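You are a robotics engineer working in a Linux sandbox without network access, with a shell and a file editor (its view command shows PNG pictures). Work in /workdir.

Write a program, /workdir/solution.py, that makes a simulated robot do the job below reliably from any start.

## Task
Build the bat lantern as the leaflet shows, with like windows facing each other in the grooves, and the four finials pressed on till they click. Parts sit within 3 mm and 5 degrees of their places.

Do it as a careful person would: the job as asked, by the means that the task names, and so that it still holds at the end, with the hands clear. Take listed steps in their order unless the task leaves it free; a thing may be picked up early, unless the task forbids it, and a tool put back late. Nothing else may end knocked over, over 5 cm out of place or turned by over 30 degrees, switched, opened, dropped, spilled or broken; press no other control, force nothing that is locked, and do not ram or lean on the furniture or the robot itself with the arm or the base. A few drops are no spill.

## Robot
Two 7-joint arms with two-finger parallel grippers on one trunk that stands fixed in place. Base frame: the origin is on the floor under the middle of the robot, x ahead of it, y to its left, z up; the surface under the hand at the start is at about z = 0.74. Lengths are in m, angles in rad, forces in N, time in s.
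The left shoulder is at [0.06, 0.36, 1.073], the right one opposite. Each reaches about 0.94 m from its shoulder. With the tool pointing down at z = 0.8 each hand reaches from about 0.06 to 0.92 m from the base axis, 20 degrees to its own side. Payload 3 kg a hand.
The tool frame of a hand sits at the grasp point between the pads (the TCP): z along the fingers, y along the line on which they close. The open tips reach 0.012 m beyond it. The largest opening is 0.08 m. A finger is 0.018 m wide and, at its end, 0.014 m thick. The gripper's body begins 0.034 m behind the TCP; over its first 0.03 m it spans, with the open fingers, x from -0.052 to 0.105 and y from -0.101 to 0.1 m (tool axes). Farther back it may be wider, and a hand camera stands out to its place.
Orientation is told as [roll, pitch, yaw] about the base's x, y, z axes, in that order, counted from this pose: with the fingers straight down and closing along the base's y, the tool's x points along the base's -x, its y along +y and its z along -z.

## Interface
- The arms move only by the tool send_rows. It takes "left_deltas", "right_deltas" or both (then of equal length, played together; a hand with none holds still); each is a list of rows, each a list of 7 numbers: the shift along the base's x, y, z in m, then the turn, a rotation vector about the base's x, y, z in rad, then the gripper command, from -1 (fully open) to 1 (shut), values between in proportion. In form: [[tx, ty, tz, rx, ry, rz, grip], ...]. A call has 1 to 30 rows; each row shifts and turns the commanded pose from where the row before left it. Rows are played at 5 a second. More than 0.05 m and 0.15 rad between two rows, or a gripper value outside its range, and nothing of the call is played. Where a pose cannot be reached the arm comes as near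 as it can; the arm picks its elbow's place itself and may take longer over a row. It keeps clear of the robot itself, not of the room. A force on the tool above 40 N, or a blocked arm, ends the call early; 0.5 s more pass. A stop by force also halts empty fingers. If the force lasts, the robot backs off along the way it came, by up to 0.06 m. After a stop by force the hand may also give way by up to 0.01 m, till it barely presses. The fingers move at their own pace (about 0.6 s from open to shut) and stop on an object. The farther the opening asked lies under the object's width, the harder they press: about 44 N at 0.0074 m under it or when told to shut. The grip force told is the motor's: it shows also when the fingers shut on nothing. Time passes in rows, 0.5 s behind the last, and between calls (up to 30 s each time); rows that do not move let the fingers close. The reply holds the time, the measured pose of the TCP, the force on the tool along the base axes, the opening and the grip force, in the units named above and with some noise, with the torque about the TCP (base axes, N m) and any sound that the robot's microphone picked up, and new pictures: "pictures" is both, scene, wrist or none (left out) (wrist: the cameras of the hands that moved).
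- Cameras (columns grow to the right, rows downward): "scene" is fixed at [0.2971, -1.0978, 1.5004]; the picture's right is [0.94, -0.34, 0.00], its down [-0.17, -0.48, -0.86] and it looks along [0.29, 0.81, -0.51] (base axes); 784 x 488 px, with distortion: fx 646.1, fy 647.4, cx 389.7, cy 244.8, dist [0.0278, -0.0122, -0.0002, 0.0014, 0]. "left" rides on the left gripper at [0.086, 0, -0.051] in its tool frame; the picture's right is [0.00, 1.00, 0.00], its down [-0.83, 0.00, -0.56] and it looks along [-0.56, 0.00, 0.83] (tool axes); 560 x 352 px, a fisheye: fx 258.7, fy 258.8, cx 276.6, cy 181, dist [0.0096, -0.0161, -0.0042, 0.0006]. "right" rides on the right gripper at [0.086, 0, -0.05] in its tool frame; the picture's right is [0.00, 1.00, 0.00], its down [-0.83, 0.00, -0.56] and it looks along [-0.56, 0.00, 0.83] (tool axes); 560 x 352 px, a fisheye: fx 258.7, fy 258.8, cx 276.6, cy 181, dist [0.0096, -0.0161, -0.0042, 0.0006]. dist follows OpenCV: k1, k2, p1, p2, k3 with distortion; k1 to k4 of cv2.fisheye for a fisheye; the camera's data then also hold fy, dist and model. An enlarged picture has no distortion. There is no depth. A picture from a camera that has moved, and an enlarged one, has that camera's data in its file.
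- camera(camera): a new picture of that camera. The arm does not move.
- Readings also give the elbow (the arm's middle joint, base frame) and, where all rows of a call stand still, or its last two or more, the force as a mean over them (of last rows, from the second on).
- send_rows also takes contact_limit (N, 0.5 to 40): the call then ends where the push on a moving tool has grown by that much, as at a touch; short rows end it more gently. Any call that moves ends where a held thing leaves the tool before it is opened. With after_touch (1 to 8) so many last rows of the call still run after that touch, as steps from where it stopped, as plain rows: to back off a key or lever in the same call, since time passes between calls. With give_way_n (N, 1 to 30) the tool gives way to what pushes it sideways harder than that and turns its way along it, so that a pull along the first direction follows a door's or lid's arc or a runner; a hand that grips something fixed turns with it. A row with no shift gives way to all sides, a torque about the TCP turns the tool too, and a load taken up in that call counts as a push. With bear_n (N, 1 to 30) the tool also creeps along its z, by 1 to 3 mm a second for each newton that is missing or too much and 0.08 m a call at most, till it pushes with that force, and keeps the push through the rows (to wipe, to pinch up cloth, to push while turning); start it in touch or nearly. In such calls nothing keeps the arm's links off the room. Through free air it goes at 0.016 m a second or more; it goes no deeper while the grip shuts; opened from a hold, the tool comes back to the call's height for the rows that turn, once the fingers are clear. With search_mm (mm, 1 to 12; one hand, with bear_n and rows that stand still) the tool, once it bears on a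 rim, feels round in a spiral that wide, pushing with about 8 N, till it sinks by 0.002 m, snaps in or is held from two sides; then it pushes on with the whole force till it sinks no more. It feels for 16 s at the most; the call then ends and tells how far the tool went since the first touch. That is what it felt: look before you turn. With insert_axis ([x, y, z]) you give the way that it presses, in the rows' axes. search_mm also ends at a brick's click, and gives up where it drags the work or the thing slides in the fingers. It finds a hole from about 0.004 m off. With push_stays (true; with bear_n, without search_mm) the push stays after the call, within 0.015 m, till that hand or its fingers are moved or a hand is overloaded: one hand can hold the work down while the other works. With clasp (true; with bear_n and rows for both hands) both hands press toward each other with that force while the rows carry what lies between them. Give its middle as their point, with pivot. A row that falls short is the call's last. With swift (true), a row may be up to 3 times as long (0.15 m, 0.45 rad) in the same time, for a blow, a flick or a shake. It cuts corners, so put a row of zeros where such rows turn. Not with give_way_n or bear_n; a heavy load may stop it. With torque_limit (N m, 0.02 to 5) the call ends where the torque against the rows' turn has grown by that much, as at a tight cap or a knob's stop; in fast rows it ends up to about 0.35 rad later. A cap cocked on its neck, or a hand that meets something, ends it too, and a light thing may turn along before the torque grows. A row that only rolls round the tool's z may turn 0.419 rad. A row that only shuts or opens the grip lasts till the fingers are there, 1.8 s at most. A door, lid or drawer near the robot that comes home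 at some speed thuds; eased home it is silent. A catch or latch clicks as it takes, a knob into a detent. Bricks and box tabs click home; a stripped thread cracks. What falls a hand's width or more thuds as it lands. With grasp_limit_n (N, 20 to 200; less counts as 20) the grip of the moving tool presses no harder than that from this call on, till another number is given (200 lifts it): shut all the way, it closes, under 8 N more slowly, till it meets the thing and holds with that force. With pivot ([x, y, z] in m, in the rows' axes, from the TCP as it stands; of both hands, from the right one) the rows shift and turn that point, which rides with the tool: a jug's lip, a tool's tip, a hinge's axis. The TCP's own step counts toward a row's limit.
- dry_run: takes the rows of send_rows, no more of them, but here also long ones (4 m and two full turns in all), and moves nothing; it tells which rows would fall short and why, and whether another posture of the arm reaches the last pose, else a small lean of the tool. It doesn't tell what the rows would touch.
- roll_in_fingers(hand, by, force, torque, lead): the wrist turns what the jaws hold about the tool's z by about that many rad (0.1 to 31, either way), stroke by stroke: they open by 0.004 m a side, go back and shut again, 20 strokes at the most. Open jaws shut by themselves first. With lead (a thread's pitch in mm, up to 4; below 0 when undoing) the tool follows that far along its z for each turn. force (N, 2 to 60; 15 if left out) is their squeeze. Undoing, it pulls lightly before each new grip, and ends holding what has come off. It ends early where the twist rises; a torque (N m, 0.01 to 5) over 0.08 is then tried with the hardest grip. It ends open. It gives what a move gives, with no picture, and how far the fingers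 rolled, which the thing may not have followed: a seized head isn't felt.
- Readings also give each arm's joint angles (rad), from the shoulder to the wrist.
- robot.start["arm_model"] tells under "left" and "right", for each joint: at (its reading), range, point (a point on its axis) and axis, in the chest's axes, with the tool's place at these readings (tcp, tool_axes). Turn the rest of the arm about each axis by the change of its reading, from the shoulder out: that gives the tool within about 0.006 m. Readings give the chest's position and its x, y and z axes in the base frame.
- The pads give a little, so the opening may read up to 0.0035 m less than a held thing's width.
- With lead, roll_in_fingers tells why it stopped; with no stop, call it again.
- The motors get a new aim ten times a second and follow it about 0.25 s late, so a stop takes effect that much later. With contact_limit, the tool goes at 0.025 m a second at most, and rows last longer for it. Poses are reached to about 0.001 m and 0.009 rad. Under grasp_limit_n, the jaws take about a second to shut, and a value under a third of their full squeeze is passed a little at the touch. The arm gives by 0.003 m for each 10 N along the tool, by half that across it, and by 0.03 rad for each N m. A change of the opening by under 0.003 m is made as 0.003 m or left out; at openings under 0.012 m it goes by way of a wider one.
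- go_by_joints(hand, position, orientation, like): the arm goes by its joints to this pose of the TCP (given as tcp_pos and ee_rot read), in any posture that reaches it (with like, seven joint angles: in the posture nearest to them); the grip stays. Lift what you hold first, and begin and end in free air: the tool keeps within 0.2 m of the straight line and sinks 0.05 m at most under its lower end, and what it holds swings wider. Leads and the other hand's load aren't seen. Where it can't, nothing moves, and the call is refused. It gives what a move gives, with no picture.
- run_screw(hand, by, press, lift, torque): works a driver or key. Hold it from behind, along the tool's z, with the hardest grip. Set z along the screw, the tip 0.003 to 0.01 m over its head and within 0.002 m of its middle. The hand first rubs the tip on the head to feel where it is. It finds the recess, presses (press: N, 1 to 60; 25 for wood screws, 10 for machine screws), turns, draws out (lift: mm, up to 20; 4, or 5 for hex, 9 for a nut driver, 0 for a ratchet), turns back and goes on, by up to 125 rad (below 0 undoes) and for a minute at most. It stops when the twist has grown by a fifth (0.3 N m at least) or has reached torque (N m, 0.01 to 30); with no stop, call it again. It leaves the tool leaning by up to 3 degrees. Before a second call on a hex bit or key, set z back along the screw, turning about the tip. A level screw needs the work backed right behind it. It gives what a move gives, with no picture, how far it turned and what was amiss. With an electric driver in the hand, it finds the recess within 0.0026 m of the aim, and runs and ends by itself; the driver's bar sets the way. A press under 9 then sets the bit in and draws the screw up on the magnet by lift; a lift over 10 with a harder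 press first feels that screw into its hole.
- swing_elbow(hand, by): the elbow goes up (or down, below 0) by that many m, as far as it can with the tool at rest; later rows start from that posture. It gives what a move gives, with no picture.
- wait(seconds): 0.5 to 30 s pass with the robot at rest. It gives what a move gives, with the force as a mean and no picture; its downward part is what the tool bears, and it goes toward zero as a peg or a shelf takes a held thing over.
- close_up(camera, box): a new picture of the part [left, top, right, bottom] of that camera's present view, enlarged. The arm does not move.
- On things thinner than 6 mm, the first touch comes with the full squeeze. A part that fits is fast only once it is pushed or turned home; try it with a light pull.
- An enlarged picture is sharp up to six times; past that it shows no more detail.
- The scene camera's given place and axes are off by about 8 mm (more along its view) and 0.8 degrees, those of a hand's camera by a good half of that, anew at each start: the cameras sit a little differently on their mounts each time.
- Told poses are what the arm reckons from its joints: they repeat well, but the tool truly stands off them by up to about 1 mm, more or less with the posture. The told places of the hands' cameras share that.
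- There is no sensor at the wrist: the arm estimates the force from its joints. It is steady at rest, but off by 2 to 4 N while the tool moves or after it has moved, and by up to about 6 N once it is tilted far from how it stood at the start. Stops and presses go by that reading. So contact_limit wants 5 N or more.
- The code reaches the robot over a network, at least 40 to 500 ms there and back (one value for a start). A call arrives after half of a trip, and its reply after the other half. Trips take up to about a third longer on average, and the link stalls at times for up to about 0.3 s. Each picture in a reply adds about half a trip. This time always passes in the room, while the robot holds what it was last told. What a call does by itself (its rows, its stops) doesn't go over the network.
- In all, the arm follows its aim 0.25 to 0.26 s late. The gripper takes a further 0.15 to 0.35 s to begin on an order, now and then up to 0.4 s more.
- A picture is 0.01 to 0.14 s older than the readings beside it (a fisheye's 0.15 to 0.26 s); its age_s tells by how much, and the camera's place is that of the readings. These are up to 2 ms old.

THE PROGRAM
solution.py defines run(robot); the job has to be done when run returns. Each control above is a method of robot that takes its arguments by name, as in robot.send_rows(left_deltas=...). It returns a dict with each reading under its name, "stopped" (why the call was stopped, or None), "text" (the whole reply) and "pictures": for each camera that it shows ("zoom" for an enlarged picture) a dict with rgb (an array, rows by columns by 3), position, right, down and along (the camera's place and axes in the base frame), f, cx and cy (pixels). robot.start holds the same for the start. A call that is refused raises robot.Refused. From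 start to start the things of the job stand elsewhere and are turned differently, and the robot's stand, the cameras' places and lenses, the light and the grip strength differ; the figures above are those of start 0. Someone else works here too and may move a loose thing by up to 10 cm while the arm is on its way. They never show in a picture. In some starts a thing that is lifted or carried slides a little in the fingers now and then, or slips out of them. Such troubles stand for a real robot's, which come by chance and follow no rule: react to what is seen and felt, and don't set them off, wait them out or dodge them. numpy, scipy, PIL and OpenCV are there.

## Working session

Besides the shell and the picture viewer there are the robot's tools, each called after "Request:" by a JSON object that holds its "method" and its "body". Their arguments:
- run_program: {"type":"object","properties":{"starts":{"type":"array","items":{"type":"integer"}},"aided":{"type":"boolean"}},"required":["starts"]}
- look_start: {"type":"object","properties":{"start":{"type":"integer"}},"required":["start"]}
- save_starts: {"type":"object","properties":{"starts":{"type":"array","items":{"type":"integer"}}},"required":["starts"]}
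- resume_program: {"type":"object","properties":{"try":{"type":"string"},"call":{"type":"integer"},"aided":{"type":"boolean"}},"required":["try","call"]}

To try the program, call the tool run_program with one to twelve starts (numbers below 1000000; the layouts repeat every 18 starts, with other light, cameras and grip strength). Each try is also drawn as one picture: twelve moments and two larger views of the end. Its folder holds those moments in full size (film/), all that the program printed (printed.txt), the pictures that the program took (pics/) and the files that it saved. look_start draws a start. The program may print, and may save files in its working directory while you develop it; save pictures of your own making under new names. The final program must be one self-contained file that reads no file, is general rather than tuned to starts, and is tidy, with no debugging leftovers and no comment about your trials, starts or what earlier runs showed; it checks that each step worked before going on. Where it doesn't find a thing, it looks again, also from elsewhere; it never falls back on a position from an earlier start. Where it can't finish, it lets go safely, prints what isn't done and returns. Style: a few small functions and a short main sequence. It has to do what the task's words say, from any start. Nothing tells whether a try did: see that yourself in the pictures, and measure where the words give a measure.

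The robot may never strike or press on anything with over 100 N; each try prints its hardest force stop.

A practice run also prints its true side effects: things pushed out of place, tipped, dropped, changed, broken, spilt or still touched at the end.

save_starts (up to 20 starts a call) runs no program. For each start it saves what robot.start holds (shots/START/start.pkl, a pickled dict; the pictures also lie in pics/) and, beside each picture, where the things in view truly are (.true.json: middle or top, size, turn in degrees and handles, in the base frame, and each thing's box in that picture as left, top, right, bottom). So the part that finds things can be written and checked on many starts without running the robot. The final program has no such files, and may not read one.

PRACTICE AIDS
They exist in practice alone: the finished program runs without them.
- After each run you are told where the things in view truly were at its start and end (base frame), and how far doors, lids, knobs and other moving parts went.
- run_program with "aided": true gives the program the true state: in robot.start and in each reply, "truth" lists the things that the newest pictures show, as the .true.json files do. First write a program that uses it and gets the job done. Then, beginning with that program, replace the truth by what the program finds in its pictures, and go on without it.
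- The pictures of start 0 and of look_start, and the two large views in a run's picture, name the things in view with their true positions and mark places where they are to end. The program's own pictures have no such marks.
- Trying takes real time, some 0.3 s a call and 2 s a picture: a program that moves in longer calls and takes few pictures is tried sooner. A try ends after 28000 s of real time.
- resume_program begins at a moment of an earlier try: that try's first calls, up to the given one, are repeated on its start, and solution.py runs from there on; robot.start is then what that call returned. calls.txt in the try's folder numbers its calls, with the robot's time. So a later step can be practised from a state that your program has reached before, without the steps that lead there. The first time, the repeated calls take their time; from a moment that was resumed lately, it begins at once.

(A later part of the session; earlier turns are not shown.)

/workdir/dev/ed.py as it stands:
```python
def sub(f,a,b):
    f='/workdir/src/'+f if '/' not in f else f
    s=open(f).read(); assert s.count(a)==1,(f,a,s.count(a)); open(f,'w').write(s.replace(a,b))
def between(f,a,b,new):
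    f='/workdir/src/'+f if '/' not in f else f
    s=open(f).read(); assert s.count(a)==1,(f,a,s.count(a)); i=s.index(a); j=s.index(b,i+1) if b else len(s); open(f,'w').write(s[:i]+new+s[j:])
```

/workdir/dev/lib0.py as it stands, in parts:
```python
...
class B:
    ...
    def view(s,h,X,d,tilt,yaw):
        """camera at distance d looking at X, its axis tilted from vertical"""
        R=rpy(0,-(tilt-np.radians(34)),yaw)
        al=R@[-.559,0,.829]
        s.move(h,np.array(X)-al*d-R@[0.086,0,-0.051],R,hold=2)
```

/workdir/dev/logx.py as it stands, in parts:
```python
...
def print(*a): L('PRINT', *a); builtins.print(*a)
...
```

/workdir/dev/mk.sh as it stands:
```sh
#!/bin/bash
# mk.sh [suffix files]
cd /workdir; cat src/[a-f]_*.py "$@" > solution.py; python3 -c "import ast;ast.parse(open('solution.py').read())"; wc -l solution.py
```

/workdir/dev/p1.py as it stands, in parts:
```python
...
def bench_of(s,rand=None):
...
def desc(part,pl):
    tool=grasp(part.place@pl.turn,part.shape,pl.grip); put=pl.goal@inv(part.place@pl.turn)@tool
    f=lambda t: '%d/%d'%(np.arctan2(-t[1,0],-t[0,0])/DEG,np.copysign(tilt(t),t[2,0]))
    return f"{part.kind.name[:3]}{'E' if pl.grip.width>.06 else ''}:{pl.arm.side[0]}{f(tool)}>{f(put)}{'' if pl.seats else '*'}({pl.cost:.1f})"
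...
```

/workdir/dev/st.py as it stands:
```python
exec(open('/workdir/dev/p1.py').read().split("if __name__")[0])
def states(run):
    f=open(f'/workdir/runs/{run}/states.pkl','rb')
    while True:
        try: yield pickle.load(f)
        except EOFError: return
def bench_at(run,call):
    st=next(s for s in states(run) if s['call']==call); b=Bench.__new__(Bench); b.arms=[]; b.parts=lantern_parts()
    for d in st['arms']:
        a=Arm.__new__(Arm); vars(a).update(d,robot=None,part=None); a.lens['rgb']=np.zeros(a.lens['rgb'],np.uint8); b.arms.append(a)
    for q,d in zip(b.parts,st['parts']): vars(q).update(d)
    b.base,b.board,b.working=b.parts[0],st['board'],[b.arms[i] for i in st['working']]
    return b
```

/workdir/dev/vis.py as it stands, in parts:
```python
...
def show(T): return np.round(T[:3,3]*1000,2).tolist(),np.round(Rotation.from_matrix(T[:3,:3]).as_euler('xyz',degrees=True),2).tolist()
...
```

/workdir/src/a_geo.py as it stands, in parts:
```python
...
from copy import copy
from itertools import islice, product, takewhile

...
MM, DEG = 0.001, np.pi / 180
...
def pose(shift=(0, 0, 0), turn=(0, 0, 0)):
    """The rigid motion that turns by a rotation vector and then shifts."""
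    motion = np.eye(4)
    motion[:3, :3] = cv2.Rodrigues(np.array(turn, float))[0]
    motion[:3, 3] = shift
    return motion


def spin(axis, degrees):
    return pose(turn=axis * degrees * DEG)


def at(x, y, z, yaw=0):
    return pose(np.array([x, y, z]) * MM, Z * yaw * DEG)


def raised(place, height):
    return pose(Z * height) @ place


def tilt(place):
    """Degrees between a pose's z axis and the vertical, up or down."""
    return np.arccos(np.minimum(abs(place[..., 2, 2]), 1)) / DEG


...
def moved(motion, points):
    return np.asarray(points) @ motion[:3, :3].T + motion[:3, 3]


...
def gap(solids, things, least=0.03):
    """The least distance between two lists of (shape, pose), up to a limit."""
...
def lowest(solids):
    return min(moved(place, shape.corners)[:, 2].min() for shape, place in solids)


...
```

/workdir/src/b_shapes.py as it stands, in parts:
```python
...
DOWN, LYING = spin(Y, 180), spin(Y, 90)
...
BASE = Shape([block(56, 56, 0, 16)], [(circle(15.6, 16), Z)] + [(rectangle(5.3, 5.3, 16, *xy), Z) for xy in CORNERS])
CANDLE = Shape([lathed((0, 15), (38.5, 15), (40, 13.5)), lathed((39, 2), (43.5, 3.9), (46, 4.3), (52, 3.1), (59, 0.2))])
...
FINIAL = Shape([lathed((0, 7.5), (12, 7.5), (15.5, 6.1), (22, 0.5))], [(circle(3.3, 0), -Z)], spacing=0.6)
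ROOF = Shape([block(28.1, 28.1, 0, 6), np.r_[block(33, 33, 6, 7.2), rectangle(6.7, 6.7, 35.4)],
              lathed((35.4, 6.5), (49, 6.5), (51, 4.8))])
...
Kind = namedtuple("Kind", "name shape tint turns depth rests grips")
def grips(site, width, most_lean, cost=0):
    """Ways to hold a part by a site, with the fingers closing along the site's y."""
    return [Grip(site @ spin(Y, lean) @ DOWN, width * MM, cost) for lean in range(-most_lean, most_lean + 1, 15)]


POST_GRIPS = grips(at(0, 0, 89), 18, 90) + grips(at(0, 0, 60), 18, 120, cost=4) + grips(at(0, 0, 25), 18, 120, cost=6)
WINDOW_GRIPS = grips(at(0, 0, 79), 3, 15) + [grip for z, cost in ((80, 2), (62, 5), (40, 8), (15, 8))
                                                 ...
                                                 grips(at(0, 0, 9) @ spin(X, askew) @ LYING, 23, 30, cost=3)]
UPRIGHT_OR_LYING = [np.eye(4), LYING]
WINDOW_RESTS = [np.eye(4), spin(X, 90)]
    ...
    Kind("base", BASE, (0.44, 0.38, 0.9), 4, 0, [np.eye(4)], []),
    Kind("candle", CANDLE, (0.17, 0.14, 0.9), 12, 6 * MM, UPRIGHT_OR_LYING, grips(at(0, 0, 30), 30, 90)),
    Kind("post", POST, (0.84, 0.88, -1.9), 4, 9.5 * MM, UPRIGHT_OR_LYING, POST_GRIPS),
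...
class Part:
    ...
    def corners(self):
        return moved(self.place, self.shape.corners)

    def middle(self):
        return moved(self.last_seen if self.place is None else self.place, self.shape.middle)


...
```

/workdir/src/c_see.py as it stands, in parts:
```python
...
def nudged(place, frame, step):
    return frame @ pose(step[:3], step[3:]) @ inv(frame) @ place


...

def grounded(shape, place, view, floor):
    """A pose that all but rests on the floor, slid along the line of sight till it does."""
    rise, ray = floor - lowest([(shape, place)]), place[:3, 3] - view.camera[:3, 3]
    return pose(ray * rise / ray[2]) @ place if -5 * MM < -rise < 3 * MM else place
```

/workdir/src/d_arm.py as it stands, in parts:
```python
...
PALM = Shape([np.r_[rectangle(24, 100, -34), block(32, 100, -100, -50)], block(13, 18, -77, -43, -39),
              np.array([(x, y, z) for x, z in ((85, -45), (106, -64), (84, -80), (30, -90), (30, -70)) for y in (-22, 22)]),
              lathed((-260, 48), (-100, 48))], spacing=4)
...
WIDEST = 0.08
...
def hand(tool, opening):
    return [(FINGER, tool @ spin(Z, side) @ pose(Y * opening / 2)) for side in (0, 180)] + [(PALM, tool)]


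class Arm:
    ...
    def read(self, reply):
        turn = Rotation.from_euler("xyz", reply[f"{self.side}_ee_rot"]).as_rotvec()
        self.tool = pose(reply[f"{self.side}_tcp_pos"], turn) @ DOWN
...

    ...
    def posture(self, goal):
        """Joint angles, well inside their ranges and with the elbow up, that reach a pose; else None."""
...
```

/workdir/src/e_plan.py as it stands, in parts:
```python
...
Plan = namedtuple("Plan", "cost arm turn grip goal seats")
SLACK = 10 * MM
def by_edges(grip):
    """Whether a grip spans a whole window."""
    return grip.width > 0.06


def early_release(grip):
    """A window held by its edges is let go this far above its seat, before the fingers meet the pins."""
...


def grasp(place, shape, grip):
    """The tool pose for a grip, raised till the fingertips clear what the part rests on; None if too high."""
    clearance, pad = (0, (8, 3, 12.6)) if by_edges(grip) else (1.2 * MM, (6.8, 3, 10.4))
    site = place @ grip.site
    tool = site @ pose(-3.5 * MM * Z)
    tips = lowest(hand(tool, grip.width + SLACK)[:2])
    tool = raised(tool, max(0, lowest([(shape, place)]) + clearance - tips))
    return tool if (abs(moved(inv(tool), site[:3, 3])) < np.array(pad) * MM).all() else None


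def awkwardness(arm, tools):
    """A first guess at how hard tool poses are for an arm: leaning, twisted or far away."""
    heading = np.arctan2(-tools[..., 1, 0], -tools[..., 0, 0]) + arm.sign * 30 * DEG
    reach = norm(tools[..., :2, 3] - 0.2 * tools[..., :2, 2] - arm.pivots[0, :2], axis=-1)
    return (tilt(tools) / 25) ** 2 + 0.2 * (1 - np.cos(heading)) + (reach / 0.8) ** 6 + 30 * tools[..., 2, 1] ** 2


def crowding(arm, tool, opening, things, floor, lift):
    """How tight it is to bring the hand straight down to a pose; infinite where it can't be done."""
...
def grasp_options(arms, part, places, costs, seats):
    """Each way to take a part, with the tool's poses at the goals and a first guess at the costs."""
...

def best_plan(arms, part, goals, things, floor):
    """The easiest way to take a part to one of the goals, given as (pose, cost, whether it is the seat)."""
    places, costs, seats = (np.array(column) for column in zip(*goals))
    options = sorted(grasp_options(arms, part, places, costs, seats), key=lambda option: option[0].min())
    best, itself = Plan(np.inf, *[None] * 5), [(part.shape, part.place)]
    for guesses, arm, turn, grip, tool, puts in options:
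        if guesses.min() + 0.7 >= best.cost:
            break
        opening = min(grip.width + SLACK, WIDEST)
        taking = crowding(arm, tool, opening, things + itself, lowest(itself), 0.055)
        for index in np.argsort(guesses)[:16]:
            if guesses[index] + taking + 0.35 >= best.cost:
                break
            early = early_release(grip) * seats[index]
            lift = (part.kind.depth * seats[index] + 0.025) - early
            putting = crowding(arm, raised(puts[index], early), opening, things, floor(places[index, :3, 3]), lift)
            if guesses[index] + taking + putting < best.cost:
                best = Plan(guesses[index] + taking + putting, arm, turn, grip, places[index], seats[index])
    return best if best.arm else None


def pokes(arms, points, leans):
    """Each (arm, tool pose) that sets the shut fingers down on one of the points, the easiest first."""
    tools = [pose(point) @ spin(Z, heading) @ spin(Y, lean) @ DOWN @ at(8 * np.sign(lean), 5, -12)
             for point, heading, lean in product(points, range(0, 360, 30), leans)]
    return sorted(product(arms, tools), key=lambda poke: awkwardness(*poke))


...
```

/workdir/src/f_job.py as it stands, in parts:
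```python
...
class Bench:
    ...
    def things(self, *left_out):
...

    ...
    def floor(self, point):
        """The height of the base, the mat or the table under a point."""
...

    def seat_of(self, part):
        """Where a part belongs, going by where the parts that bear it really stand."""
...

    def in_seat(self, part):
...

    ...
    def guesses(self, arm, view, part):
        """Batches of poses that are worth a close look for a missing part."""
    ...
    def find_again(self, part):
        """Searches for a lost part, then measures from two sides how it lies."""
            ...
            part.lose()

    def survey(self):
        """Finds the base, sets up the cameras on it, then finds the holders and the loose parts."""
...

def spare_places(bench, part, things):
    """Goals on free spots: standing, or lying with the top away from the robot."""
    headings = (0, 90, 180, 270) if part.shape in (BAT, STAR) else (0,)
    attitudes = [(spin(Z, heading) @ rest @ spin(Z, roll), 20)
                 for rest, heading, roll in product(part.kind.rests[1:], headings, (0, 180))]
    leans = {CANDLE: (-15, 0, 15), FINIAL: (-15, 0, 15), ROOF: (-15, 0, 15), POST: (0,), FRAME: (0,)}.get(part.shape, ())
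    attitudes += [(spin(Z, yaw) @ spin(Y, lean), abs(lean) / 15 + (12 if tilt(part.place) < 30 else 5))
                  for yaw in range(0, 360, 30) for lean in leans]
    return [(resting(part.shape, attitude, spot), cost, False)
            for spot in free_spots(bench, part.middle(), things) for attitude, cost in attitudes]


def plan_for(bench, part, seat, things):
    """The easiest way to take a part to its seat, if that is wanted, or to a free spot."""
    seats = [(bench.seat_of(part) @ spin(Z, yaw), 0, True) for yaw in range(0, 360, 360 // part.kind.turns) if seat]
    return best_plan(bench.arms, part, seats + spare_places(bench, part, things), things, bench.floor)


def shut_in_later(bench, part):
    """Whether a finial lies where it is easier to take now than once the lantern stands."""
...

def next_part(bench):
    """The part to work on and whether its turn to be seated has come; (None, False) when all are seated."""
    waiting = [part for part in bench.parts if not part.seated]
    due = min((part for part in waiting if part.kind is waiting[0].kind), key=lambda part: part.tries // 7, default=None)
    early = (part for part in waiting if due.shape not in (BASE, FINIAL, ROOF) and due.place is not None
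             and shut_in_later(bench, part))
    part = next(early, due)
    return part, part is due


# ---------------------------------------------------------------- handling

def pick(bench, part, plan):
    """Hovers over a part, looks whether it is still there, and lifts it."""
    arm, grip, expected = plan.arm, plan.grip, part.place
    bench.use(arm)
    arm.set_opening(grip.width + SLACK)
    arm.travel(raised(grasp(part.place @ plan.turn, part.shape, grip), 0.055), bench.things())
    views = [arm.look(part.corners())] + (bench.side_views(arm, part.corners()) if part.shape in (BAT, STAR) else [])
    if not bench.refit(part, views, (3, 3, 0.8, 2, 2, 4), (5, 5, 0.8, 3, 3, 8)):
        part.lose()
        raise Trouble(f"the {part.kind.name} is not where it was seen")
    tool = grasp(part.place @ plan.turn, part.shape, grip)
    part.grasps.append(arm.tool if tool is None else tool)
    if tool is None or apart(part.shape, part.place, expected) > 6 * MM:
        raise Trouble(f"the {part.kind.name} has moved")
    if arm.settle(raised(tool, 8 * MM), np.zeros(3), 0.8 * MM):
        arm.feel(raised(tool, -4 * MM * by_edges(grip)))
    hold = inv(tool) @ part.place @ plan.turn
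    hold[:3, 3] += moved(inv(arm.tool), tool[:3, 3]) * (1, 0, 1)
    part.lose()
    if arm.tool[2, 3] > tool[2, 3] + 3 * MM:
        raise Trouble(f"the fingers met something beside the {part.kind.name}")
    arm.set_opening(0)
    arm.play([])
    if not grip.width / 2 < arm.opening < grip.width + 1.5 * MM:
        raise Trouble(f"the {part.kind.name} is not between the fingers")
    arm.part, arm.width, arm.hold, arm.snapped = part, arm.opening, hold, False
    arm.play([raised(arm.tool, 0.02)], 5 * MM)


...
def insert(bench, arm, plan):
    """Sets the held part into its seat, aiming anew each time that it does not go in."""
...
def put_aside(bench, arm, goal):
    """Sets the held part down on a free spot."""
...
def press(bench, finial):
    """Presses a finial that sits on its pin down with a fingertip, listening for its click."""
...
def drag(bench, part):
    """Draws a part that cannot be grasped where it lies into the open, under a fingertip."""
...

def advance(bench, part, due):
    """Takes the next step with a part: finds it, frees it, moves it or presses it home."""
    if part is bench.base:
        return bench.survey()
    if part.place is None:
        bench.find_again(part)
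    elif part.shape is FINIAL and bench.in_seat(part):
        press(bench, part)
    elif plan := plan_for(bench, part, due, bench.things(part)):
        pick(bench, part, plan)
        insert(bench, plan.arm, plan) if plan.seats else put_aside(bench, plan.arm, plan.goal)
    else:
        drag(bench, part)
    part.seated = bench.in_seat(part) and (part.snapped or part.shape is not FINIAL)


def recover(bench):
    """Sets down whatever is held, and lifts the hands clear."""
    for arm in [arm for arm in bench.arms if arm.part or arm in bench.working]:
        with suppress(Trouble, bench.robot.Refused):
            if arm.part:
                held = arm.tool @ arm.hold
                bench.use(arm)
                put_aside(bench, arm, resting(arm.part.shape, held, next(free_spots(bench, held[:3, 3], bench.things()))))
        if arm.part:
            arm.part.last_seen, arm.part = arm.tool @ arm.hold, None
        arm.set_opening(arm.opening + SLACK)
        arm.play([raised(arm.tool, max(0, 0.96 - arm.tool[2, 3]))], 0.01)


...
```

```bash
cd /workdir; sed -n '/ 491.4 PRINT/,/ 677.1/p' runs/015_start10/log.txt | grep -v LANTERN | cut -c1-235 | head -60;  sed -n '/ 975.0 /,/ 1263.0/p' runs/015_start10/log.txt | grep -v LANTERN | cut -c1-200 | head -24
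```

```text
 491.4 PRINT the bat window was let fall
 494.0 advance =========== bat window #6 try 2 call 270
 494.0 search ['bat window']
 498.9    rest1#80 BAT sh 0.38 (0.37/712 0.39/596) moved [0.0, 0.0, 0.0] [0.0, 0.0, 0.0] at [698.9, -179.7, 757.0] rpy[4.1, -7.5, 94.8] TRUTH d[-20.5, -6.3, 42.5] yaw -90.0 tilt 90
 498.9    rest18#82 BAT sh 0.79 (0.82/665 0.70/397) moved [0.0, 0.0, 0.0] [0.0, 0.0, 0.0] at [677.0, -180.1, 759.7] rpy[90.8, 0.2, 90.0] TRUTH d[-1.1, -1.0, 0.1] yaw -90.0 tilt 90
 513.6    nof#83 BAT sh 0.63 (0.59/665 0.67/682) moved [-0.66, 0.28, 1.7] [-1.14, 0.87, 0.0] at [676.3, -179.8, 761.4] rpy[91.7, 1.4, 90.0] TRUTH d[-1.7, -0.8, 1.1] yaw -90.0 tilt 90
 513.6 advance =========== bat window #6 try 3 call 285
 513.6   -> plan_for NONE bat window
 513.6   -> best_drag left [693.7, -184.8, 776.5] rpy[180.0, -45.0, -0.0] pull [-80.0, 0.0, 0.0]
 536.1       play l {'contact_limit': 7} err [-0.21, -0.13, 6.43] [0.16, 0.02, -0.04] z 775.9 F [-0.3, -0.9, 2.2] w 0.0 stopped in row 9 touchan
 541.3       play l {'contact_limit': 20} err [0.2, -0.1, -0.2] [0.0, 0.0, 0.0] z 774.2 F [-0.8, 0.6, 0.8] w 0.0 
 543.2 advance =========== bat window #6 try 4 call 292
 543.2 search ['bat window']
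 553.2       play l {} err [0.99, -0.88, -1.75] [-0.0, 0.03, 0.4] z 953.4 F [0.4, 0.9, 0.4] w 0.0 
 553.2    rest1#85 BAT sh 0.52 (0.39/370 0.63/368) moved [0.0, 0.0, 0.0] [0.0, 0.0, 0.0] at [588.5, -179.4, 758.9] rpy[98.2, -0.4, 88.8] TRUTH d[-68.9, -0.3, -6.5] yaw -91.0 tilt 90
 553.2    rest18#87 BAT sh 0.43 (0.45/282 0.42/424) moved [0.0, 0.0, 0.0] [0.0, 0.0, 0.0] at [731.2, -225.0, 753.2] rpy[96.0, -1.4, 179.0] TRUTH d[29.9, -0.2, -10.5] yaw -91.0 tilt 90
 553.2    rest336#89 BAT sh 0.86 (0.90/598 0.83/743) moved [0.0, 0.0, 0.0] [0.0, 0.0, 0.0] at [656.6, -179.2, 759.1] rpy[90.4, 0.3, 88.7] TRUTH d[-0.4, -0.2, -0.2] yaw -91.0 tilt 90
 591.9    nof#90 BAT sh 0.72 (0.73/665 0.72/682) moved [0.06, -0.09, 0.36] [0.49, -0.31, -0.01] at [656.6, -179.3, 759.4] rpy[90.1, -0.2, 88.7] TRUTH d[-0.4, -0.3, 0.4] yaw -91.0 tilt 90
 591.9 advance =========== bat window #6 try 5 call 310
 591.9   -> plan_for NONE bat window
 591.9   -> best_drag right [704.1, -176.0, 772.9] rpy[180.0, 0.0, 150.0] pull [-34.6, -20.0, 0.0]
 612.5       play r {'contact_limit': 7} err [0.29, 0.3, 6.85] [0.1, -0.06, 0.03] z 772.7 F [-0.6, -1.0, 0.1] w 0.0 stopped in row 9 touchan
 615.7       play r {'contact_limit': 20} err [-0.76, -0.8, 0.8] [-0.06, -0.1, -0.0] z 772.0 F [-1.1, 0.8, 0.6] w 0.0 
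 617.6 advance =========== bat window #6 try 6 call 317
 617.6 search ['bat window']
 621.0    rest1#92 BAT sh 0.86 (0.88/476 0.82/277) moved [0.0, 0.0, 0.0] [0.0, 0.0, 0.0] at [639.0, -188.1, 755.2] rpy[85.9, 0.2, 87.5] TRUTH d[-2.1, -0.0, -0.5] yaw -92.0 tilt 87
 630.4    nof#93 BAT sh 0.83 (0.70/484 0.94/552) moved [-0.23, 0.16, 1.94] [-1.15, 0.88, -0.12] at [638.8, -187.9, 757.2] rpy[86.7, 1.3, 87.4] TRUTH d[-2.3, 0.1, 0.8] yaw -92.0 tilt 87
 630.4 advance =========== bat window #6 try 7 call 330
 630.4   -> plan_for bat window w69 left -2/-18>0/-15 aside cost 32.1 goal [424.0, -111.0, 740.0]
 637.5       play r {} err [1.72, -1.51, -0.76] [-0.12, -0.09, -0.01] z 1093.4 F [-0.2, 0.3, 0.1] w 0.0 
 644.5    nof#95 BAT sh 0.92 (0.91/476 0.93/527) moved [1.48, -0.03, -1.38] [1.1, -0.37, 0.26] at [640.3, -187.9, 755.8] rpy[86.4, 0.2, 87.7] TRUTH d[-0.8, 0.2, -0.4] yaw -92.0 tilt 87
 653.0       play l {'contact_limit': 7} err [0.54, 0.2, 2.39] [0.36, -0.47, -0.01] z 767.0 F [-2.5, 2.3, 6.2] w 0.0794 
 657.9       play l {} err [1.0, 1.0, -2.4] [-0.26, 0.18, 0.02] z 783.9 F [-0.7, -0.1, -1.5] w 0.068 
 657.9   -> pick w 0.0680
 661.6    nof#97 BAT sh 0.84 (0.85/633 0.80/188) moved [0.77, 0.08, 1.72] [-0.48, 0.55, -0.12] at [423.9, -111.2, 772.5] rpy[-90.6, -0.3, -90.2] TRUTH d[-0.1, -0.3, 0.0] yaw -90.0 tilt 91
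 667.0       play l {'contact_limit': 7} err [-0.55, -0.13, 6.19] [-0.37, -0.26, -0.1] z 754.6 F [-2.2, 1.6, 2.1] w 0.068 stopped in row 7 touchan
 671.3    nof#98 BAT sh 0.44 (0.43/665) moved [-3.75, 0.31, 1.02] [-0.82, -1.23, -3.01] at [420.0, -110.8, 741.5] rpy[-88.7, -0.8, -93.0] TRUTH d[-0.1, -1.1, -4.5] yaw -91.0 tilt 83
 671.3 PRINT the bat window did not stay where it was put
 677.1 advance =========== bat window #7 try 1 call 351
 975.0    nof#142 BAT sh 0.89 (0.93/439 0.84/374) moved [0.18, 0.2, -0.94] [0.1, -0.52, -0.55] at [700.4, -29.8, 761.1] rpy[-0.5, -0.1, 89.4] TRUTH d[0.0, 0.1, -0.9] yaw -91.0 tilt 0
 975.0   -> advance SEATED
 975.0 advance =========== bat window #7 try 8 call 522
 975.0 search ['bat window']
 982.9    rest1#144 BAT sh 0.26 (0.28/665 0.24/743) moved [0.0, 0.0, 0.0] [0.0, 0.0, 0.0] at [519.8, -110.4, 741.6] rpy[91.2, 0.2, -90.3] TRUTH d[-225.2, -80.1, -66.4] yaw -91.0 tilt 0
 990.5    rest1#146 BAT sh 0.26 (0.28/682 0.24/743) moved [0.0, 0.0, 0.0] [0.0, 0.0, 0.0] at [520.2, -110.1, 740.7] rpy[91.4, -0.8, -90.2] TRUTH d[-224.8, -79.9, -67.4] yaw -91.0 tilt 0
1002.9    rest1#148 BAT sh 0.27 (0.16/665 0.37/743) moved [0.0, 0.0, 0.0] [0.0, 0.0, 0.0] at [518.4, -116.3, 743.1] rpy[92.1, -0.3, -92.8] TRUTH d[-226.5, -84.1, -65.5] yaw -91.0 tilt 0
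1009.9    rest1#150 BAT sh 0.29 (0.16/682 0.39/743) moved [0.0, 0.0, 0.0] [0.0, 0.0, 0.0] at [519.2, -104.7, 742.0] rpy[91.9, 1.3, -89.9] TRUTH d[-225.7, -74.8, -66.5] yaw -91.0 tilt 0
1009.9    rest18#152 BAT sh 0.49 (0.82/219 0.36/558) moved [0.0, 0.0, 0.0] [0.0, 0.0, 0.0] at [699.2, 23.1, 746.5] rpy[0.6, 4.5, 48.8] TRUTH d[-7.2, -20.6, 11.3] yaw 16.0 tilt 90
1009.9    rest336#154 BAT sh 0.54 (0.96/182 0.42/631) moved [0.0, 0.0, 0.0] [0.0, 0.0, 0.0] at [679.4, 3.6, 760.5] rpy[-2.2, -25.7, -130.8] TRUTH d[-15.6, -28.8, 21.0] yaw 16.0 tilt 90
1055.8    rest1#156 BAT sh 0.30 (0.34/682 0.26/743) moved [0.0, 0.0, 0.0] [0.0, 0.0, 0.0] at [519.9, -110.4, 740.2] rpy[90.1, 2.9, -89.9] TRUTH d[-225.1, -80.4, -66.8] yaw -91.0 tilt 0
1068.1    rest1#158 BAT sh 0.30 (0.18/682 0.42/743) moved [0.0, 0.0, 0.0] [0.0, 0.0, 0.0] at [519.5, -105.9, 741.7] rpy[91.3, 1.4, -89.1] TRUTH d[-225.4, -76.6, -66.3] yaw -91.0 tilt 0
1068.1    rest18#160 BAT sh 0.58 (0.63/437 0.55/729) moved [0.0, 0.0, 0.0] [0.0, 0.0, 0.0] at [717.6, 61.6, 729.1] rpy[-14.5, -3.7, 109.1] TRUTH d[-1.1, 9.2, -7.5] yaw 16.0 tilt 90
1068.1    rest336#162 BAT sh 0.60 (0.79/201 0.49/313) moved [0.0, 0.0, 0.0] [0.0, 0.0, 0.0] at [701.4, 19.3, 821.5] rpy[130.1, -25.1, 132.8] TRUTH d[9.2, 5.8, 15.2] yaw 16.0 tilt 90
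1115.0    rest1#164 BAT sh 0.25 (0.28/743 0.21/743) moved [0.0, 0.0, 0.0] [0.0, 0.0, 0.0] at [515.0, -111.3, 733.8] rpy[81.9, 2.9, -92.0] TRUTH d[-229.6, -80.0, -66.8] yaw -91.0 tilt 0
1127.6    rest1#166 BAT sh 0.29 (0.21/743 0.38/743) moved [0.0, 0.0, 0.0] [0.0, 0.0, 0.0] at [517.3, -103.6, 742.1] rpy[91.5, -4.5, -87.4] TRUTH d[-227.7, -75.7, -66.1] yaw -91.0 tilt 0
1165.5    rest1#168 BAT sh 0.25 (0.30/682 0.21/743) moved [0.0, 0.0, 0.0] [0.0, 0.0, 0.0] at [520.1, -104.7, 740.2] rpy[88.3, 1.6, -89.7] TRUTH d[-224.9, -74.9, -65.5] yaw -91.0 tilt 0
1177.8    rest1#170 BAT sh 0.29 (0.17/682 0.40/743) moved [0.0, 0.0, 0.0] [0.0, 0.0, 0.0] at [519.4, -107.5, 741.5] rpy[90.8, 3.6, -89.2] TRUTH d[-225.6, -78.1, -66.1] yaw -91.0 tilt 0
1177.8    rest18#172 BAT sh 0.46 (0.53/459 0.41/606) moved [0.0, 0.0, 0.0] [0.0, 0.0, 0.0] at [689.5, 43.5, 742.1] rpy[-5.0, 2.0, 103.6] TRUTH d[-23.7, -2.0, 6.9] yaw 16.0 tilt 90
1177.8    rest336#174 BAT sh 0.52 (0.63/434 0.45/648) moved [0.0, 0.0, 0.0] [0.0, 0.0, 0.0] at [712.5, 56.4, 744.9] rpy[20.5, 5.9, -68.7] TRUTH d[-9.6, 0.6, 6.9] yaw 16.0 tilt 90
1234.7    rest1#176 BAT sh 0.32 (0.29/743 0.36/743) moved [0.0, 0.0, 0.0] [0.0, 0.0, 0.0] at [509.6, -118.8, 740.6] rpy[90.0, 0.6, -98.5] TRUTH d[-234.9, -82.1, -66.4] yaw -91.0 tilt 0
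1257.2       play l {} err [-0.9, -0.53, 1.73] [0.07, 0.06, 0.1] z 1097.0 F [0.2, -0.2, -0.7] w 0.0 
1263.0 PRINT not found: bat window
1266.3 advance =========== bat window #7 try 9 call 620
```

```bash
cd /workdir; python3 - <<'EOF'
exec(open('dev/ed.py').read())
# centred askew grips
between('b_shapes.py','POST_GRIPS =','UPRIGHT_OR_LYING =','''def askew_site(shape, degrees):
    """The site between the two spots where the pads meet a lying shape that is turned against them."""
    turn = spin(X, degrees) @ LYING
    reach = shape.corners @ turn[:3, 1]
    return pose(np.mean([shape.corners[abs(reach - end) < 0.6 * MM].mean(0) for end in (reach.min(), reach.max())], 0)) @ turn


POST_GRIPS = grips(at(0, 0, 89), 18, 90) + grips(at(0, 0, 60), 18, 120, cost=4) + grips(at(0, 0, 25), 18, 120, cost=6)
WINDOW_GRIPS = grips(at(0, 0, 79), 3, 15) + [grip for z, cost in ((80, 2), (62, 5), (40, 8), (15, 8))
                                             for grip in grips(at(0, 0, z, 90), 69, 135, cost)]
FINIAL_GRIPS = grips(at(0, 0, 10.5), 15, 105) + [grip for askew in range(0, 360, 15) if askew % 180
                                                 for grip in grips(askew_site(FINIAL, askew), 23, 30, cost=3)]
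''')
sub('b_shapes.py','Kind("candle", CANDLE, (0.17, 0.14, 0.9), 12,','Kind("candle", CANDLE, (0.17, 0.14, 0.9), 36,')
# level lying finials
between('c_see.py','def grounded(',None,'''def grounded(shape, place, view, floor):
    """A pose that all but rests on the floor, set level if it is a lying finial's and slid along the line of sight."""
    if shape is FINIAL and tilt(place) > 80:
        place = nudged(place, pose(moved(place, shape.middle)), np.r_[0, 0, 0, np.cross(Z, place[:3, 2]) * place[2, 2]])
    rise, ray = floor - lowest([(shape, place)]), place[:3, 3] - view.camera[:3, 3]
    return pose(ray * rise / ray[2]) @ place if -5 * MM < -rise < 3 * MM else place
''')
# tolerance at execution
between('e_plan.py','def grasp(','def awkwardness','''def grasp(place, shape, grip, leeway=0):
    """The tool pose for a grip, raised till the fingertips clear what the part rests on; None if too high."""
    clearance, pad = (0, (8, 3, 12.6)) if by_edges(grip) else (1.2 * MM, (6.8, 3, 10.4))
    site = place @ grip.site
    tool = site @ pose(-3.5 * MM * Z)
    tips = lowest(hand(tool, grip.width + SLACK)[:2])
    tool = raised(tool, max(0, lowest([(shape, place)]) + clearance - tips))
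    return tool if (abs(moved(inv(tool), site[:3, 3])) < np.array(pad) * MM + leeway).all() else None


''')
sub('f_job.py','''    tool = grasp(part.place @ plan.turn, part.shape, grip)
    part.grasps''','''    tool = grasp(part.place @ plan.turn, part.shape, grip, MM)
    part.grasps''')
between('f_job.py','def next_part(','# ---------------------------------------------------------------- handling','''def in_the_way(bench, part):
    """A loose neighbour that keeps the hands off a part, and the plan to set it aside; else None."""
    loose = [other for other in bench.parts if other is not part and not other.seated and other.place is not None]
    loose.sort(key=lambda other: norm(other.middle() - part.middle()))
    for count, other in enumerate(loose[:6], 1):
        if plan_for(bench, part, False, bench.things(part, *loose[:count])):
            plan = plan_for(bench, other, False, bench.things(other))
            return plan and (other, plan)
    return None


def next_part(bench):
    """The part to work on and whether its turn to be seated has come; (None, False) when all are seated."""
    waiting = [part for part in bench.parts if not part.seated]
    due = min((part for part in waiting if part.kind is waiting[0].kind), key=lambda part: part.tries // 7, default=None)
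    lost = (part for part in waiting if part.place is None and part.last_seen is not None and part.tries < 10)
    early = (part for part in waiting if due.shape not in (BASE, FINIAL, ROOF) and shut_in_later(bench, part))
    part = next(chain(lost, early), due)
    return part, part is due


''')
sub('a_geo.py','import islice,','import chain, islice,')
between('f_job.py','def advance(','def recover(','''def carry(bench, part, plan):
    pick(bench, part, plan)
    insert(bench, plan.arm, plan) if plan.seats else put_aside(bench, plan.arm, plan.goal)


def advance(bench, part, due):
    """Takes the next step with a part: finds it, frees it, moves it or presses it home."""
    if part is bench.base:
        return bench.survey()
    if part.place is None:
        bench.find_again(part)
    elif part.shape is FINIAL and bench.in_seat(part):
        press(bench, part)
    elif plan := plan_for(bench, part, due, bench.things(part)):
        carry(bench, part, plan)
    elif obstacle := in_the_way(bench, part):
        carry(bench, *obstacle)
    else:
        drag(bench, part)
    part.seated = bench.in_seat(part) and (part.snapped or part.shape is not FINIAL)


''')
EOF
cat > /tmp/a.py <<'EOF'
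exec(open('/workdir/dev/st.py').read())
for a in range(0,180,15): print(a, np.round(askew_site(FINIAL,a)[:3,3]*1000,1))
b=bench_at('015_start3',62); p=b.parts[1]; t=time.time(); pl=plan_for(b,p,True,b.things(p)); print(pl and desc(p,pl),time.time()-t)
t=time.time(); o=in_the_way(b,p); print(b.parts.index(o[0]),desc(*o),time.time()-t)
EOF
python3 /tmp/a.py; python3 dev/p1.py 0 1 2 3 4 5 6 7 8 > /tmp/o1 & python3 dev/p1.py 9 10 11 12 13 14 15 16 17 > /tmp/o2; wait; cat /tmp/o1 /tmp/o2
```

```text
0 [0. 0. 6.]
15 [ 0.  -0.2  6.4]
30 [ 0.  -0.5  7.3]
45 [ 0.  -3.6 11. ]
60 [ 0.  -3.5 11. ]
75 [ 0.  -3.3 11. ]
90 [ 0. -0. 11.]
105 [ 0.   3.3 11. ]
120 [ 0.   3.5 11. ]
135 [ 0.   3.6 11. ]
150 [0.  0.5 7.3]
165 [0.  0.2 6.4]
can:l-78/-30>-50/-29(6.1) 1.028461217880249
5 pos:l0/0>-30/0*(14.3) 1.6237704753875732
0 67.5 c p p p p b b s s t fin:l-83/45>-90/-30*(13.7) f fin:l-131/15>-15/14*(27.2) fin:l0/45>-90/-29*(13.1) f fin:l-40/0>59/0*(25.3) fin:l180/-30>0/44*(13.2) f fin:r74/-30>90/44*(13.3) f r
1 43.2 fin:r-149/0>0/0*(23.2) c p p p p b b s s t fin:l-51/45>-90/-30*(13.6) f fin:l-139/45>-90/-30*(13.6) f fin:r5/0>-29/0*(24.4) fin:r180/-30>90/44*(13.2) f fin:l180/-30>0/44*(13.2) f r
2 55.1 fin:l45/0>180/0*(22.9) c p p p p b b s s t fin:l-68/-14>0/-14*(22.8) fin:r180/-30>-30/44*(13.1) f fin:l0/45>-90/-29*(13.1) f fin:l-11/0>45/0*(25.4) fin:l0/45>-90/-29*(13.1) f fin:r131/0>180/0*(22.6) fin:l180/-30>-30/44*(13.2) f r
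3 57.5 can:l-74/-30>-50/-30(6.2) p p p p batE:r0/-30>0/-30(9.4) batE:r0/-30>0/-30(9.3) s staE:r0/-14>90/-14(6.8) t fin:l-92/0>-60/0*(25.4) fin:l180/-30>-90/44*(13.5) fin:l30/-14>-30/-14(6.8) fin:l-2/0>-15/0*(24.7) fin:l0/45>-90/-29*(13.0) f fin:l-83/45>-90/-30*(15.4) f fin:l-67/0>0/0*(22.2) fin:l180/-30>-90/44*(13.5) f r
4 51.8 c p p p p b b s s t fin:l7/-14>135/-14*(26.4) fin:l0/45>-90/-29*(13.1) f fin:l-69/0>-90/0*(24.7) fin:l0/45>-90/-29*(13.1) f fin:l-65/0>-29/0*(24.4) fin:l180/-30>0/44*(13.2) f fin:l-72/0>0/0*(21.8) fin:l180/-30>0/44*(13.2) f r
5 48.6 c p p p p b b s s t fin:l41/-30>0/44*(16.0) f fin:l151/-30>0/44*(13.7) f fin:l31/-30>0/44*(13.4) f fin:l-97/45>-90/-30*(13.3) f r
6 42.4 fin:l-11/0>30/0*(24.5) c p p p p b b s s t fin:r180/-30>90/44*(13.2) f fin:l-17/0>-180/0*(22.2) fin:r180/-30>90/44*(13.2) f fin:l-134/45>-90/-29*(13.6) f fin:l-86/45>-90/-30*(15.3) f r
7 39.3 c p p p p b b s s t fin:l162/-30>0/44*(13.5) f fin:l-91/0>0/0*(22.5) fin:l180/-30>0/44*(13.1) f fin:l-135/45>-90/-29*(13.9) f fin:l-77/45>-90/-30*(13.8) f r
8 42.4 c p p p p b b s s t fin:l-73/0>45/0*(25.0) fin:l180/-30>0/44*(13.1) f fin:l-93/0>0/0*(21.8) fin:l180/-30>0/44*(13.1) f fin:l-116/45>-90/-30*(13.5) f fin:l141/-30>0/44*(13.6) f r
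9 53.9 fin:r34/15>180/14*(24.0) c p p p p b b s s t fin:l-162/45>-90/-30*(15.4) f fin:l-83/0>30/0*(25.1) fin:r180/-30>90/44*(13.1) f fin:l180/-30>-30/44*(13.0) f fin:l-32/0>45/0*(24.6) fin:l180/-30>-30/44*(13.1) f r
10 54.1 fin:r-15/0>30/0*(24.5) c p p p p b b s s t fin:r6/0>-29/0*(24.8) fin:r180/-30>90/44*(13.2) f fin:l-72/0>-15/0*(24.6) fin:l0/45>-90/-29*(13.0) f fin:l-169/0>-45/0*(25.1) fin:l0/45>-90/-29*(13.0) f fin:l180/-30>0/44*(13.2) f r
11 72.3 fin:l56/0>180/0*(23.5) c p p p p b b s s t fin:l0/45>0/-29*(13.1) f fin:l-89/0>0/0*(22.4) fin:l0/45>0/-29*(13.1) f NONE:finial[110.  53.] NONE:finial[110.  53.] fin:l27/-30>0/44*(13.5) f r
12 61.5 fin:l-146/0>0/0*(22.6) fin:l81/0>-135/0*(25.5) c p p p p b b s s t fin:l0/45>-90/-29*(13.0) f fin:r48/-30>119/44*(13.6) f fin:l3/0>135/0*(25.6) fin:l180/-30>0/44*(13.1) f fin:l180/-30>0/44*(13.3) f r
13 54.6 fin:l-30/-14>30/-14*(26.1) c p p p p b b s s t fin:l-38/45>-90/-30*(13.1) f fin:r180/-30>90/44*(13.4) f fin:l-39/14>0/14*(24.0) fin:l0/45>-90/-29*(13.0) f fin:l52/-30>0/44*(13.6) f r
14 53.2 fin:l52/-15>-180/-14*(23.0) c p p p p b b s s t fin:l-90/0>-60/0*(25.1) fin:l180/-30>0/44*(13.1) f fin:l-89/-15>0/-14*(22.9) fin:l0/0>0/0*(21.7) fin:l180/-30>0/44*(13.1) f fin:l-113/45>-90/-29*(13.6) f fin:l180/-30>0/44*(13.1) f r
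15 48.7 c p p p p b b s s t fin:l-33/0>0/0*(22.4) fin:l0/45>0/-29*(13.0) f fin:l-82/45>0/-29*(15.3) f fin:l-108/45>0/-30*(13.3) f fin:l-47/45>0/-29*(13.2) f r
16 13.4 fin:r-7/-14>30/-14*(25.9) fin:r-71/45>0/-30*(13.8) can:r-1/0>0/0*(21.6) can:l0/0>0/0*(21.5) can:l0/0>0/0*(21.5) can:l0/0>0/0*(21.5)
17 52.6 fin:l6/0>-180/0*(22.8) c p p p p b b s s t fin:l180/0>-75/0*(25.6) fin:r180/-30>-30/44*(13.8) f fin:l7/45>-90/-30*(14.0) f fin:l180/-30>0/44*(13.2) f fin:r-45/-14>0/-14*(23.2) fin:l0/45>-90/-29*(13.1) f r
```

```bash
cd /workdir; cat > /tmp/a.py <<'EOF'
exec(open('/workdir/dev/st.py').read())
b=bench_of(16); p=b.parts[1]; print(show(b.board),show(p.place))
for turns in (12,36):
    p.kind=p.kind._replace(turns=turns); pl=plan_for(b,p,True,b.things(p)); print(turns,desc(p,pl))
b=bench_of(11); print(show(b.board))
for p in b.parts[11:15]:
    if p.place is None: continue
    walls = [other for other in b.parts if other.shape not in (FINIAL, ROOF)]
    built = [(wall.shape, b.base.place @ wall.seat) for wall in walls]
    later = plan_for(b, p, False, b.things(p, *walls) + built); now=plan_for(b,p,False,b.things(p))
    print(show(inv(b.board)@p.place), later and desc(p,later), now and desc(p,now))
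EOF
python3 /tmp/a.py
```

```text
([660.0, -130.0, 746.0], [0.0, 0.0, 0.0]) ([447.5, -63.49, 755.0], [1.0, 90.0, 0.0])
12 can:r-1/45>59/-30*(13.3)
36 can:r-1/0>0/0*(21.6)
([731.0, -53.0, 746.0], [0.0, 0.0, -3.0])
([42.47, 90.47, 7.5], [121.0, 90.0, 0.0]) None fin:l56/0>180/0*(23.5)
([81.41, 353.74, 7.5], [86.0, 90.0, 0.0]) fin:l-89/0>0/0*(22.4) fin:l-89/0>0/0*(22.4)
([109.66, 52.75, 7.5], [156.0, 90.0, 0.0]) None None
([-55.32, 287.49, 7.5], [150.0, 90.0, 0.0]) fin:l27/-30>0/44*(13.5) fin:r27/-30>90/44*(13.5)<sys>:0: UserWarning: Gimbal lock detected. Setting third angle to zero since it is not possible to uniquely determine all angles.
```

```bash
cd /workdir; python3 - <<'EOF'
exec(open('dev/ed.py').read())
sub('e_plan.py','''        for index in np.argsort(guesses)[:16]:
            if guesses[index] + taking + 0.35 >= best.cost:
                break
''','''        order = np.argsort(guesses)
        for index in [*order[seats[order]][:12], *order[~seats[order]][:12]]:
            if guesses[index] + taking + 0.35 >= best.cost:
                continue
''')
EOF
cat > /tmp/a.py <<'EOF'
exec(open('/workdir/dev/st.py').read())
b=bench_of(16); p=b.parts[1]; pl=plan_for(b,p,True,b.things(p)); print(desc(p,pl))
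b=bench_of(11); p=b.parts[13]; things=b.things(p)
for grip in p.kind.grips:
  for yaw in range(0,360,30):
    tool=grasp(p.place@spin(Z,yaw),p.shape,grip)
    if tool is None or tool[2,2]>-0.6 or abs(tool[2,1])>0.3: continue
    for a in b.arms:
        j=a.posture(tool); j2=a.posture(raised(tool,0.055)); o=grip.width+SLACK
        if j is not None and tool[2,0]>-0.01: print(a.side[0],grip.width,'%d/%d'%(np.arctan2(-tool[1,0],-tool[0,0])/DEG,np.copysign(tilt(tool),tool[2,0])),np.round(j,1),j2 is not None,[(k,round(float(gap(hand(tool,o),[t])*1000),1)) for k,t in enumerate(things+[(p.shape,p.place)]) if gap(hand(tool,o),[t])<0.002], round(lowest([(PALM,tool)])-0.746,3))
EOF
python3 /tmp/a.py 2>&1 | sort -u | head -40
```

```text
can:r-1/45>90/-30*(12.9)
l 0.015 -159/45 [ 0.5  1.4  0.   0.8 -1.   0.7 -1.6] True [(2, -6.3)] 0.01
l 0.023 -174/30 [ 0.5  1.4  0.   0.8 -0.5  0.6 -2.2] True [] 0.027
l 0.023 110/45 [0.4 1.4 0.  0.8 1.  0.6 1.6] True [(5, -29.2)] 0.01
l 0.023 156/30 [ 0.4  1.3  0.   1.  -0.   0.3 -3.1] True [(5, -11.1)] 0.027
l 0.023 171/30 [ 0.4  1.3  0.   0.9 -0.3  0.4 -2.6] True [(5, 0.3)] 0.027
l 0.023 90/44 [0.4 1.4 0.  0.7 1.  0.8 1.4] True [(5, -29.2)] 0.012
l 0.023 91/45 [0.4 1.3 0.  0.9 1.1 0.5 1.3] True [(2, -2.4), (5, -19.2)] 0.008
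r 0.015 -159/30 [ 0.4  1.3  0.   1.  -0.1  0.3 -3. ] True [] 0.027
r 0.023 -174/30 [ 0.4  1.3  0.   0.9 -0.4  0.4 -2.5] True [] 0.027
r 0.023 171/30 [ 0.5  1.3  0.   0.8 -0.5  0.6 -2.1] True [(5, 0.3)] 0.027
```

```bash
cd /workdir; cat > /tmp/a.py <<'EOF'
exec(open('/workdir/dev/st.py').read())
b=bench_of(11); p=b.parts[13]; things=b.things(p)
goals=spare_places(b,p,things); places, costs, seats = (np.array(column) for column in zip(*goals))
options = sorted(grasp_options(b.arms, p, places, costs, seats), key=lambda option: option[0].min())
itself=[(p.shape,p.place)]; f=lambda tool:'%d/%d'%(np.arctan2(-tool[1,0],-tool[0,0])/DEG,np.copysign(tilt(tool),tool[2,0]))
for guesses, arm, turn, grip, tool, puts in options:
    o=grip.width+SLACK
    if abs(tool[2,1])>0.1 or arm.posture(tool) is None or gap(hand(tool,o),things+itself)<0.001: continue
    taking = crowding(arm, tool, o, things + itself, lowest(itself), 0.055)
    print(arm.side,grip.width,f(tool),taking,[[(k,round(float(gap(hand(raised(tool,h),o),[t])*1000),1)) for k,t in enumerate(things+itself) if gap(hand(raised(tool,h),o),[t])<0.002] for h in (0.015,0.03,0.06,0.1)])
EOF
python3 /tmp/a.py 2>&1 | sort -u | head -40
```

```text
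left 0.023 -174/30 inf [[], [], [], []]
left 0.023 -39/-30 inf [[(5, 1.2)], [], [], []]
left 0.023 -54/-30 inf [[], [], [], []]
right 0.015 -159/30 1.002022646066308 [[], [], [], []]
right 0.023 -174/30 0.760810749518831 [[], [], [], []]
```

```bash
cd /workdir; python3 - <<'EOF'
exec(open('dev/ed.py').read())
between('e_plan.py','def best_plan(','def pokes(','''def best_plan(arms, part, goals, things, floor):
    """The easiest way to take a part to one of the goals, given as (pose, cost, whether it is the seat)."""
    places, costs, seats = (np.array(column) for column in zip(*goals))
    sorts = [np.flatnonzero(costs // 5 == level) for level in np.unique(costs // 5)]
    options = sorted(grasp_options(arms, part, places, costs, seats), key=lambda option: option[0].min())
    best, itself = Plan(np.inf, *[None] * 5), [(part.shape, part.place)]
    for guesses, arm, turn, grip, tool, puts in options:
        if guesses.min() + 0.7 >= best.cost:
            break
        opening = min(grip.width + SLACK, WIDEST)
        taking = crowding(arm, tool, opening, things + itself, lowest(itself), 0.055)
        for index in np.concatenate([sort[np.argsort(guesses[sort])[:12]] for sort in sorts]):
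            if guesses[index] + taking + 0.35 < best.cost:
                early = early_release(grip) * seats[index]
                lift = part.kind.depth * seats[index] + 0.025 - early
                putting = crowding(arm, raised(puts[index], early), opening, things, floor(places[index, :3, 3]), lift)
                if guesses[index] + taking + putting < best.cost:
                    best = Plan(guesses[index] + taking + putting, arm, turn, grip, places[index], seats[index])
    return best if best.arm else None


''')
between('f_job.py','def spare_places(','    leans =','''def spare_places(bench, part, things):
    """Goals on free spots: standing, or lying, best with the top away from the robot."""
    lying = [spin(Z, heading) @ rest @ spin(Z, roll)
             for rest, heading, roll in product(part.kind.rests[1:], range(0, 360, 90), (0, 180))]
    attitudes = [(attitude, 20.1 if attitude[0, 2] > 0.5 else 23) for attitude in lying]
''')
sub('f_job.py','''    seats = [(bench.seat_of(part) @ spin(Z, yaw), 0, True) for yaw in range(0, 360, 360 // part.kind.turns) if seat]
''','''    yaws = range(0, 360, max(30, 360 // part.kind.turns)) if seat else ()
    seats = [(bench.seat_of(part) @ spin(Z, yaw), 0, True) for yaw in yaws]
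''')
sub('f_job.py','20.1 if','20 if')
EOF
python3 dev/p1.py 0 1 2 3 4 5 6 7 8 > /tmp/o1 & python3 dev/p1.py 9 10 11 12 13 14 15 16 17 > /tmp/o2; wait; cat /tmp/o1 /tmp/o2 | sed 's/ c p p p p b b s s t/ ../; s/fin://g'
```

```text
0 58.9 .. l-83/45>-90/-30*(13.7) f l-131/15>-15/14*(27.2) l0/45>-90/-29*(13.1) f l-40/0>59/0*(25.3) l180/-30>0/44*(13.2) f r74/-30>90/44*(13.3) f r
1 40.4 r-149/0>0/0*(23.2) .. l-51/45>-90/-30*(13.6) f l-139/45>-90/-30*(13.7) f r5/0>-29/0*(24.4) r180/-30>90/44*(13.2) f l180/-30>0/44*(13.2) f r
2 49.7 l45/0>180/0*(22.9) .. l-68/-14>0/-14*(22.8) r180/-30>-30/44*(13.1) f l0/45>-90/-29*(13.1) f l-11/0>45/0*(25.4) l0/45>-90/-29*(13.1) f r131/0>180/0*(22.6) l180/-30>-30/44*(13.2) f r
3 58.3 can:l-74/-30>-59/-30(6.2) p p p p batE:r0/-30>0/-30(9.4) batE:r0/-30>0/-30(9.3) s staE:r0/-14>90/-14(6.8) t l-92/0>-60/0*(25.4) l180/-30>-90/44*(13.5) l30/-14>-30/-14(6.8) l-2/0>-15/0*(24.7) l0/45>-90/-29*(13.0) f l-83/45>-90/-30*(15.4) f l-67/0>0/0*(22.2) l180/-30>-90/44*(13.5) f r
4 49.6 .. l7/-14>135/-14*(26.4) l0/45>-90/-29*(13.1) f l-69/0>-90/0*(24.7) l0/45>-90/-29*(13.1) f l-65/0>-29/0*(24.4) l180/-30>0/44*(13.2) f l-72/0>0/0*(21.8) l180/-30>0/44*(13.2) f r
5 45.0 .. l41/-30>0/44*(16.0) f l151/-30>0/44*(13.7) f l31/-30>0/44*(13.4) f l-97/45>-90/-30*(13.3) f r
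6 39.4 l-11/0>30/0*(24.5) .. r180/-30>90/44*(13.2) f l-17/0>-180/0*(22.2) r180/-30>90/44*(13.2) f l-134/45>-90/-29*(13.6) f l-86/45>-90/-30*(15.3) f r
7 34.8 .. l162/-30>0/44*(13.5) f l-91/0>0/0*(22.5) l180/-30>0/44*(13.1) f l-135/45>-90/-29*(13.9) f l-77/45>-90/-30*(13.8) f r
8 41.3 .. l-73/0>45/0*(25.0) l180/-30>0/44*(13.1) f l-93/0>0/0*(21.8) l180/-30>0/44*(13.1) f l-116/45>-90/-30*(13.6) f l141/-30>0/44*(13.6) f r
9 45.4 r34/15>180/14*(24.0) .. l-162/45>-90/-30*(15.4) f l-83/0>30/0*(25.1) r180/-30>90/44*(13.1) f l180/-30>-30/44*(13.0) f l-32/0>45/0*(24.6) l180/-30>-30/44*(13.1) f r
10 50.2 r-15/0>30/0*(24.5) .. r6/0>-29/0*(24.8) r180/-30>90/44*(13.2) f l-72/0>-15/0*(24.6) l0/45>-90/-29*(13.0) f l-169/0>-45/0*(25.1) l0/45>-90/-29*(13.0) f l180/-30>0/44*(13.2) f r
11 52.4 l56/0>180/0*(23.5) r-159/30>0/29*(25.6) .. l0/45>0/-29*(13.1) f l-89/0>0/0*(22.4) l0/45>0/-29*(13.1) f r0/45>90/-29*(14.4) f l27/-30>-90/44*(13.5) f r
12 61.1 l-146/0>0/0*(22.6) l81/0>-135/0*(25.5) .. l0/45>-90/-29*(13.0) f r48/-30>119/44*(13.6) f l3/0>135/0*(25.6) l180/-30>0/44*(13.1) f l180/-30>0/44*(13.3) f r
13 53.3 l-30/-14>30/-14*(26.1) .. l-38/45>-90/-30*(13.1) f r180/-30>90/44*(13.4) f l-39/14>0/14*(24.0) l0/45>-90/-29*(13.0) f l52/-30>0/44*(13.6) f r
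14 50.3 l52/-15>-180/-14*(23.0) .. l-90/0>-60/0*(25.1) l180/-30>0/44*(13.1) f l-89/-15>0/-14*(22.9) l0/0>0/0*(21.7) l180/-30>0/44*(13.1) f l-113/45>-90/-29*(13.6) f l180/-30>0/44*(13.1) f r
15 44.6 .. l-33/0>0/0*(22.4) l0/45>0/-29*(13.0) f l-82/45>0/-29*(15.3) f l-108/45>0/-30*(13.3) f l-47/45>0/-29*(13.2) f r
16 46.8 r-7/-14>30/-14*(25.9) r-71/45>90/-30*(13.8) can:r-1/45>90/-30*(13.0) .. l0/45>-90/-29*(13.0) f f r4/-30>0/44*(13.8) f r-9/0>59/0*(24.6) r0/45>90/-29*(13.2) f r
17 50.8 l6/0>-180/0*(22.8) .. l180/0>-75/0*(25.6) r180/-30>-30/44*(13.8) f l7/45>-90/-30*(14.0) f l180/-30>0/44*(13.2) f r-45/-14>0/-14*(23.2) l0/45>-90/-29*(13.1) f r
```

```bash
cd /workdir; dev/mk.sh dev/logx.py; cp -r src dev/old/src_016
```

```text
1405 solution.py
```

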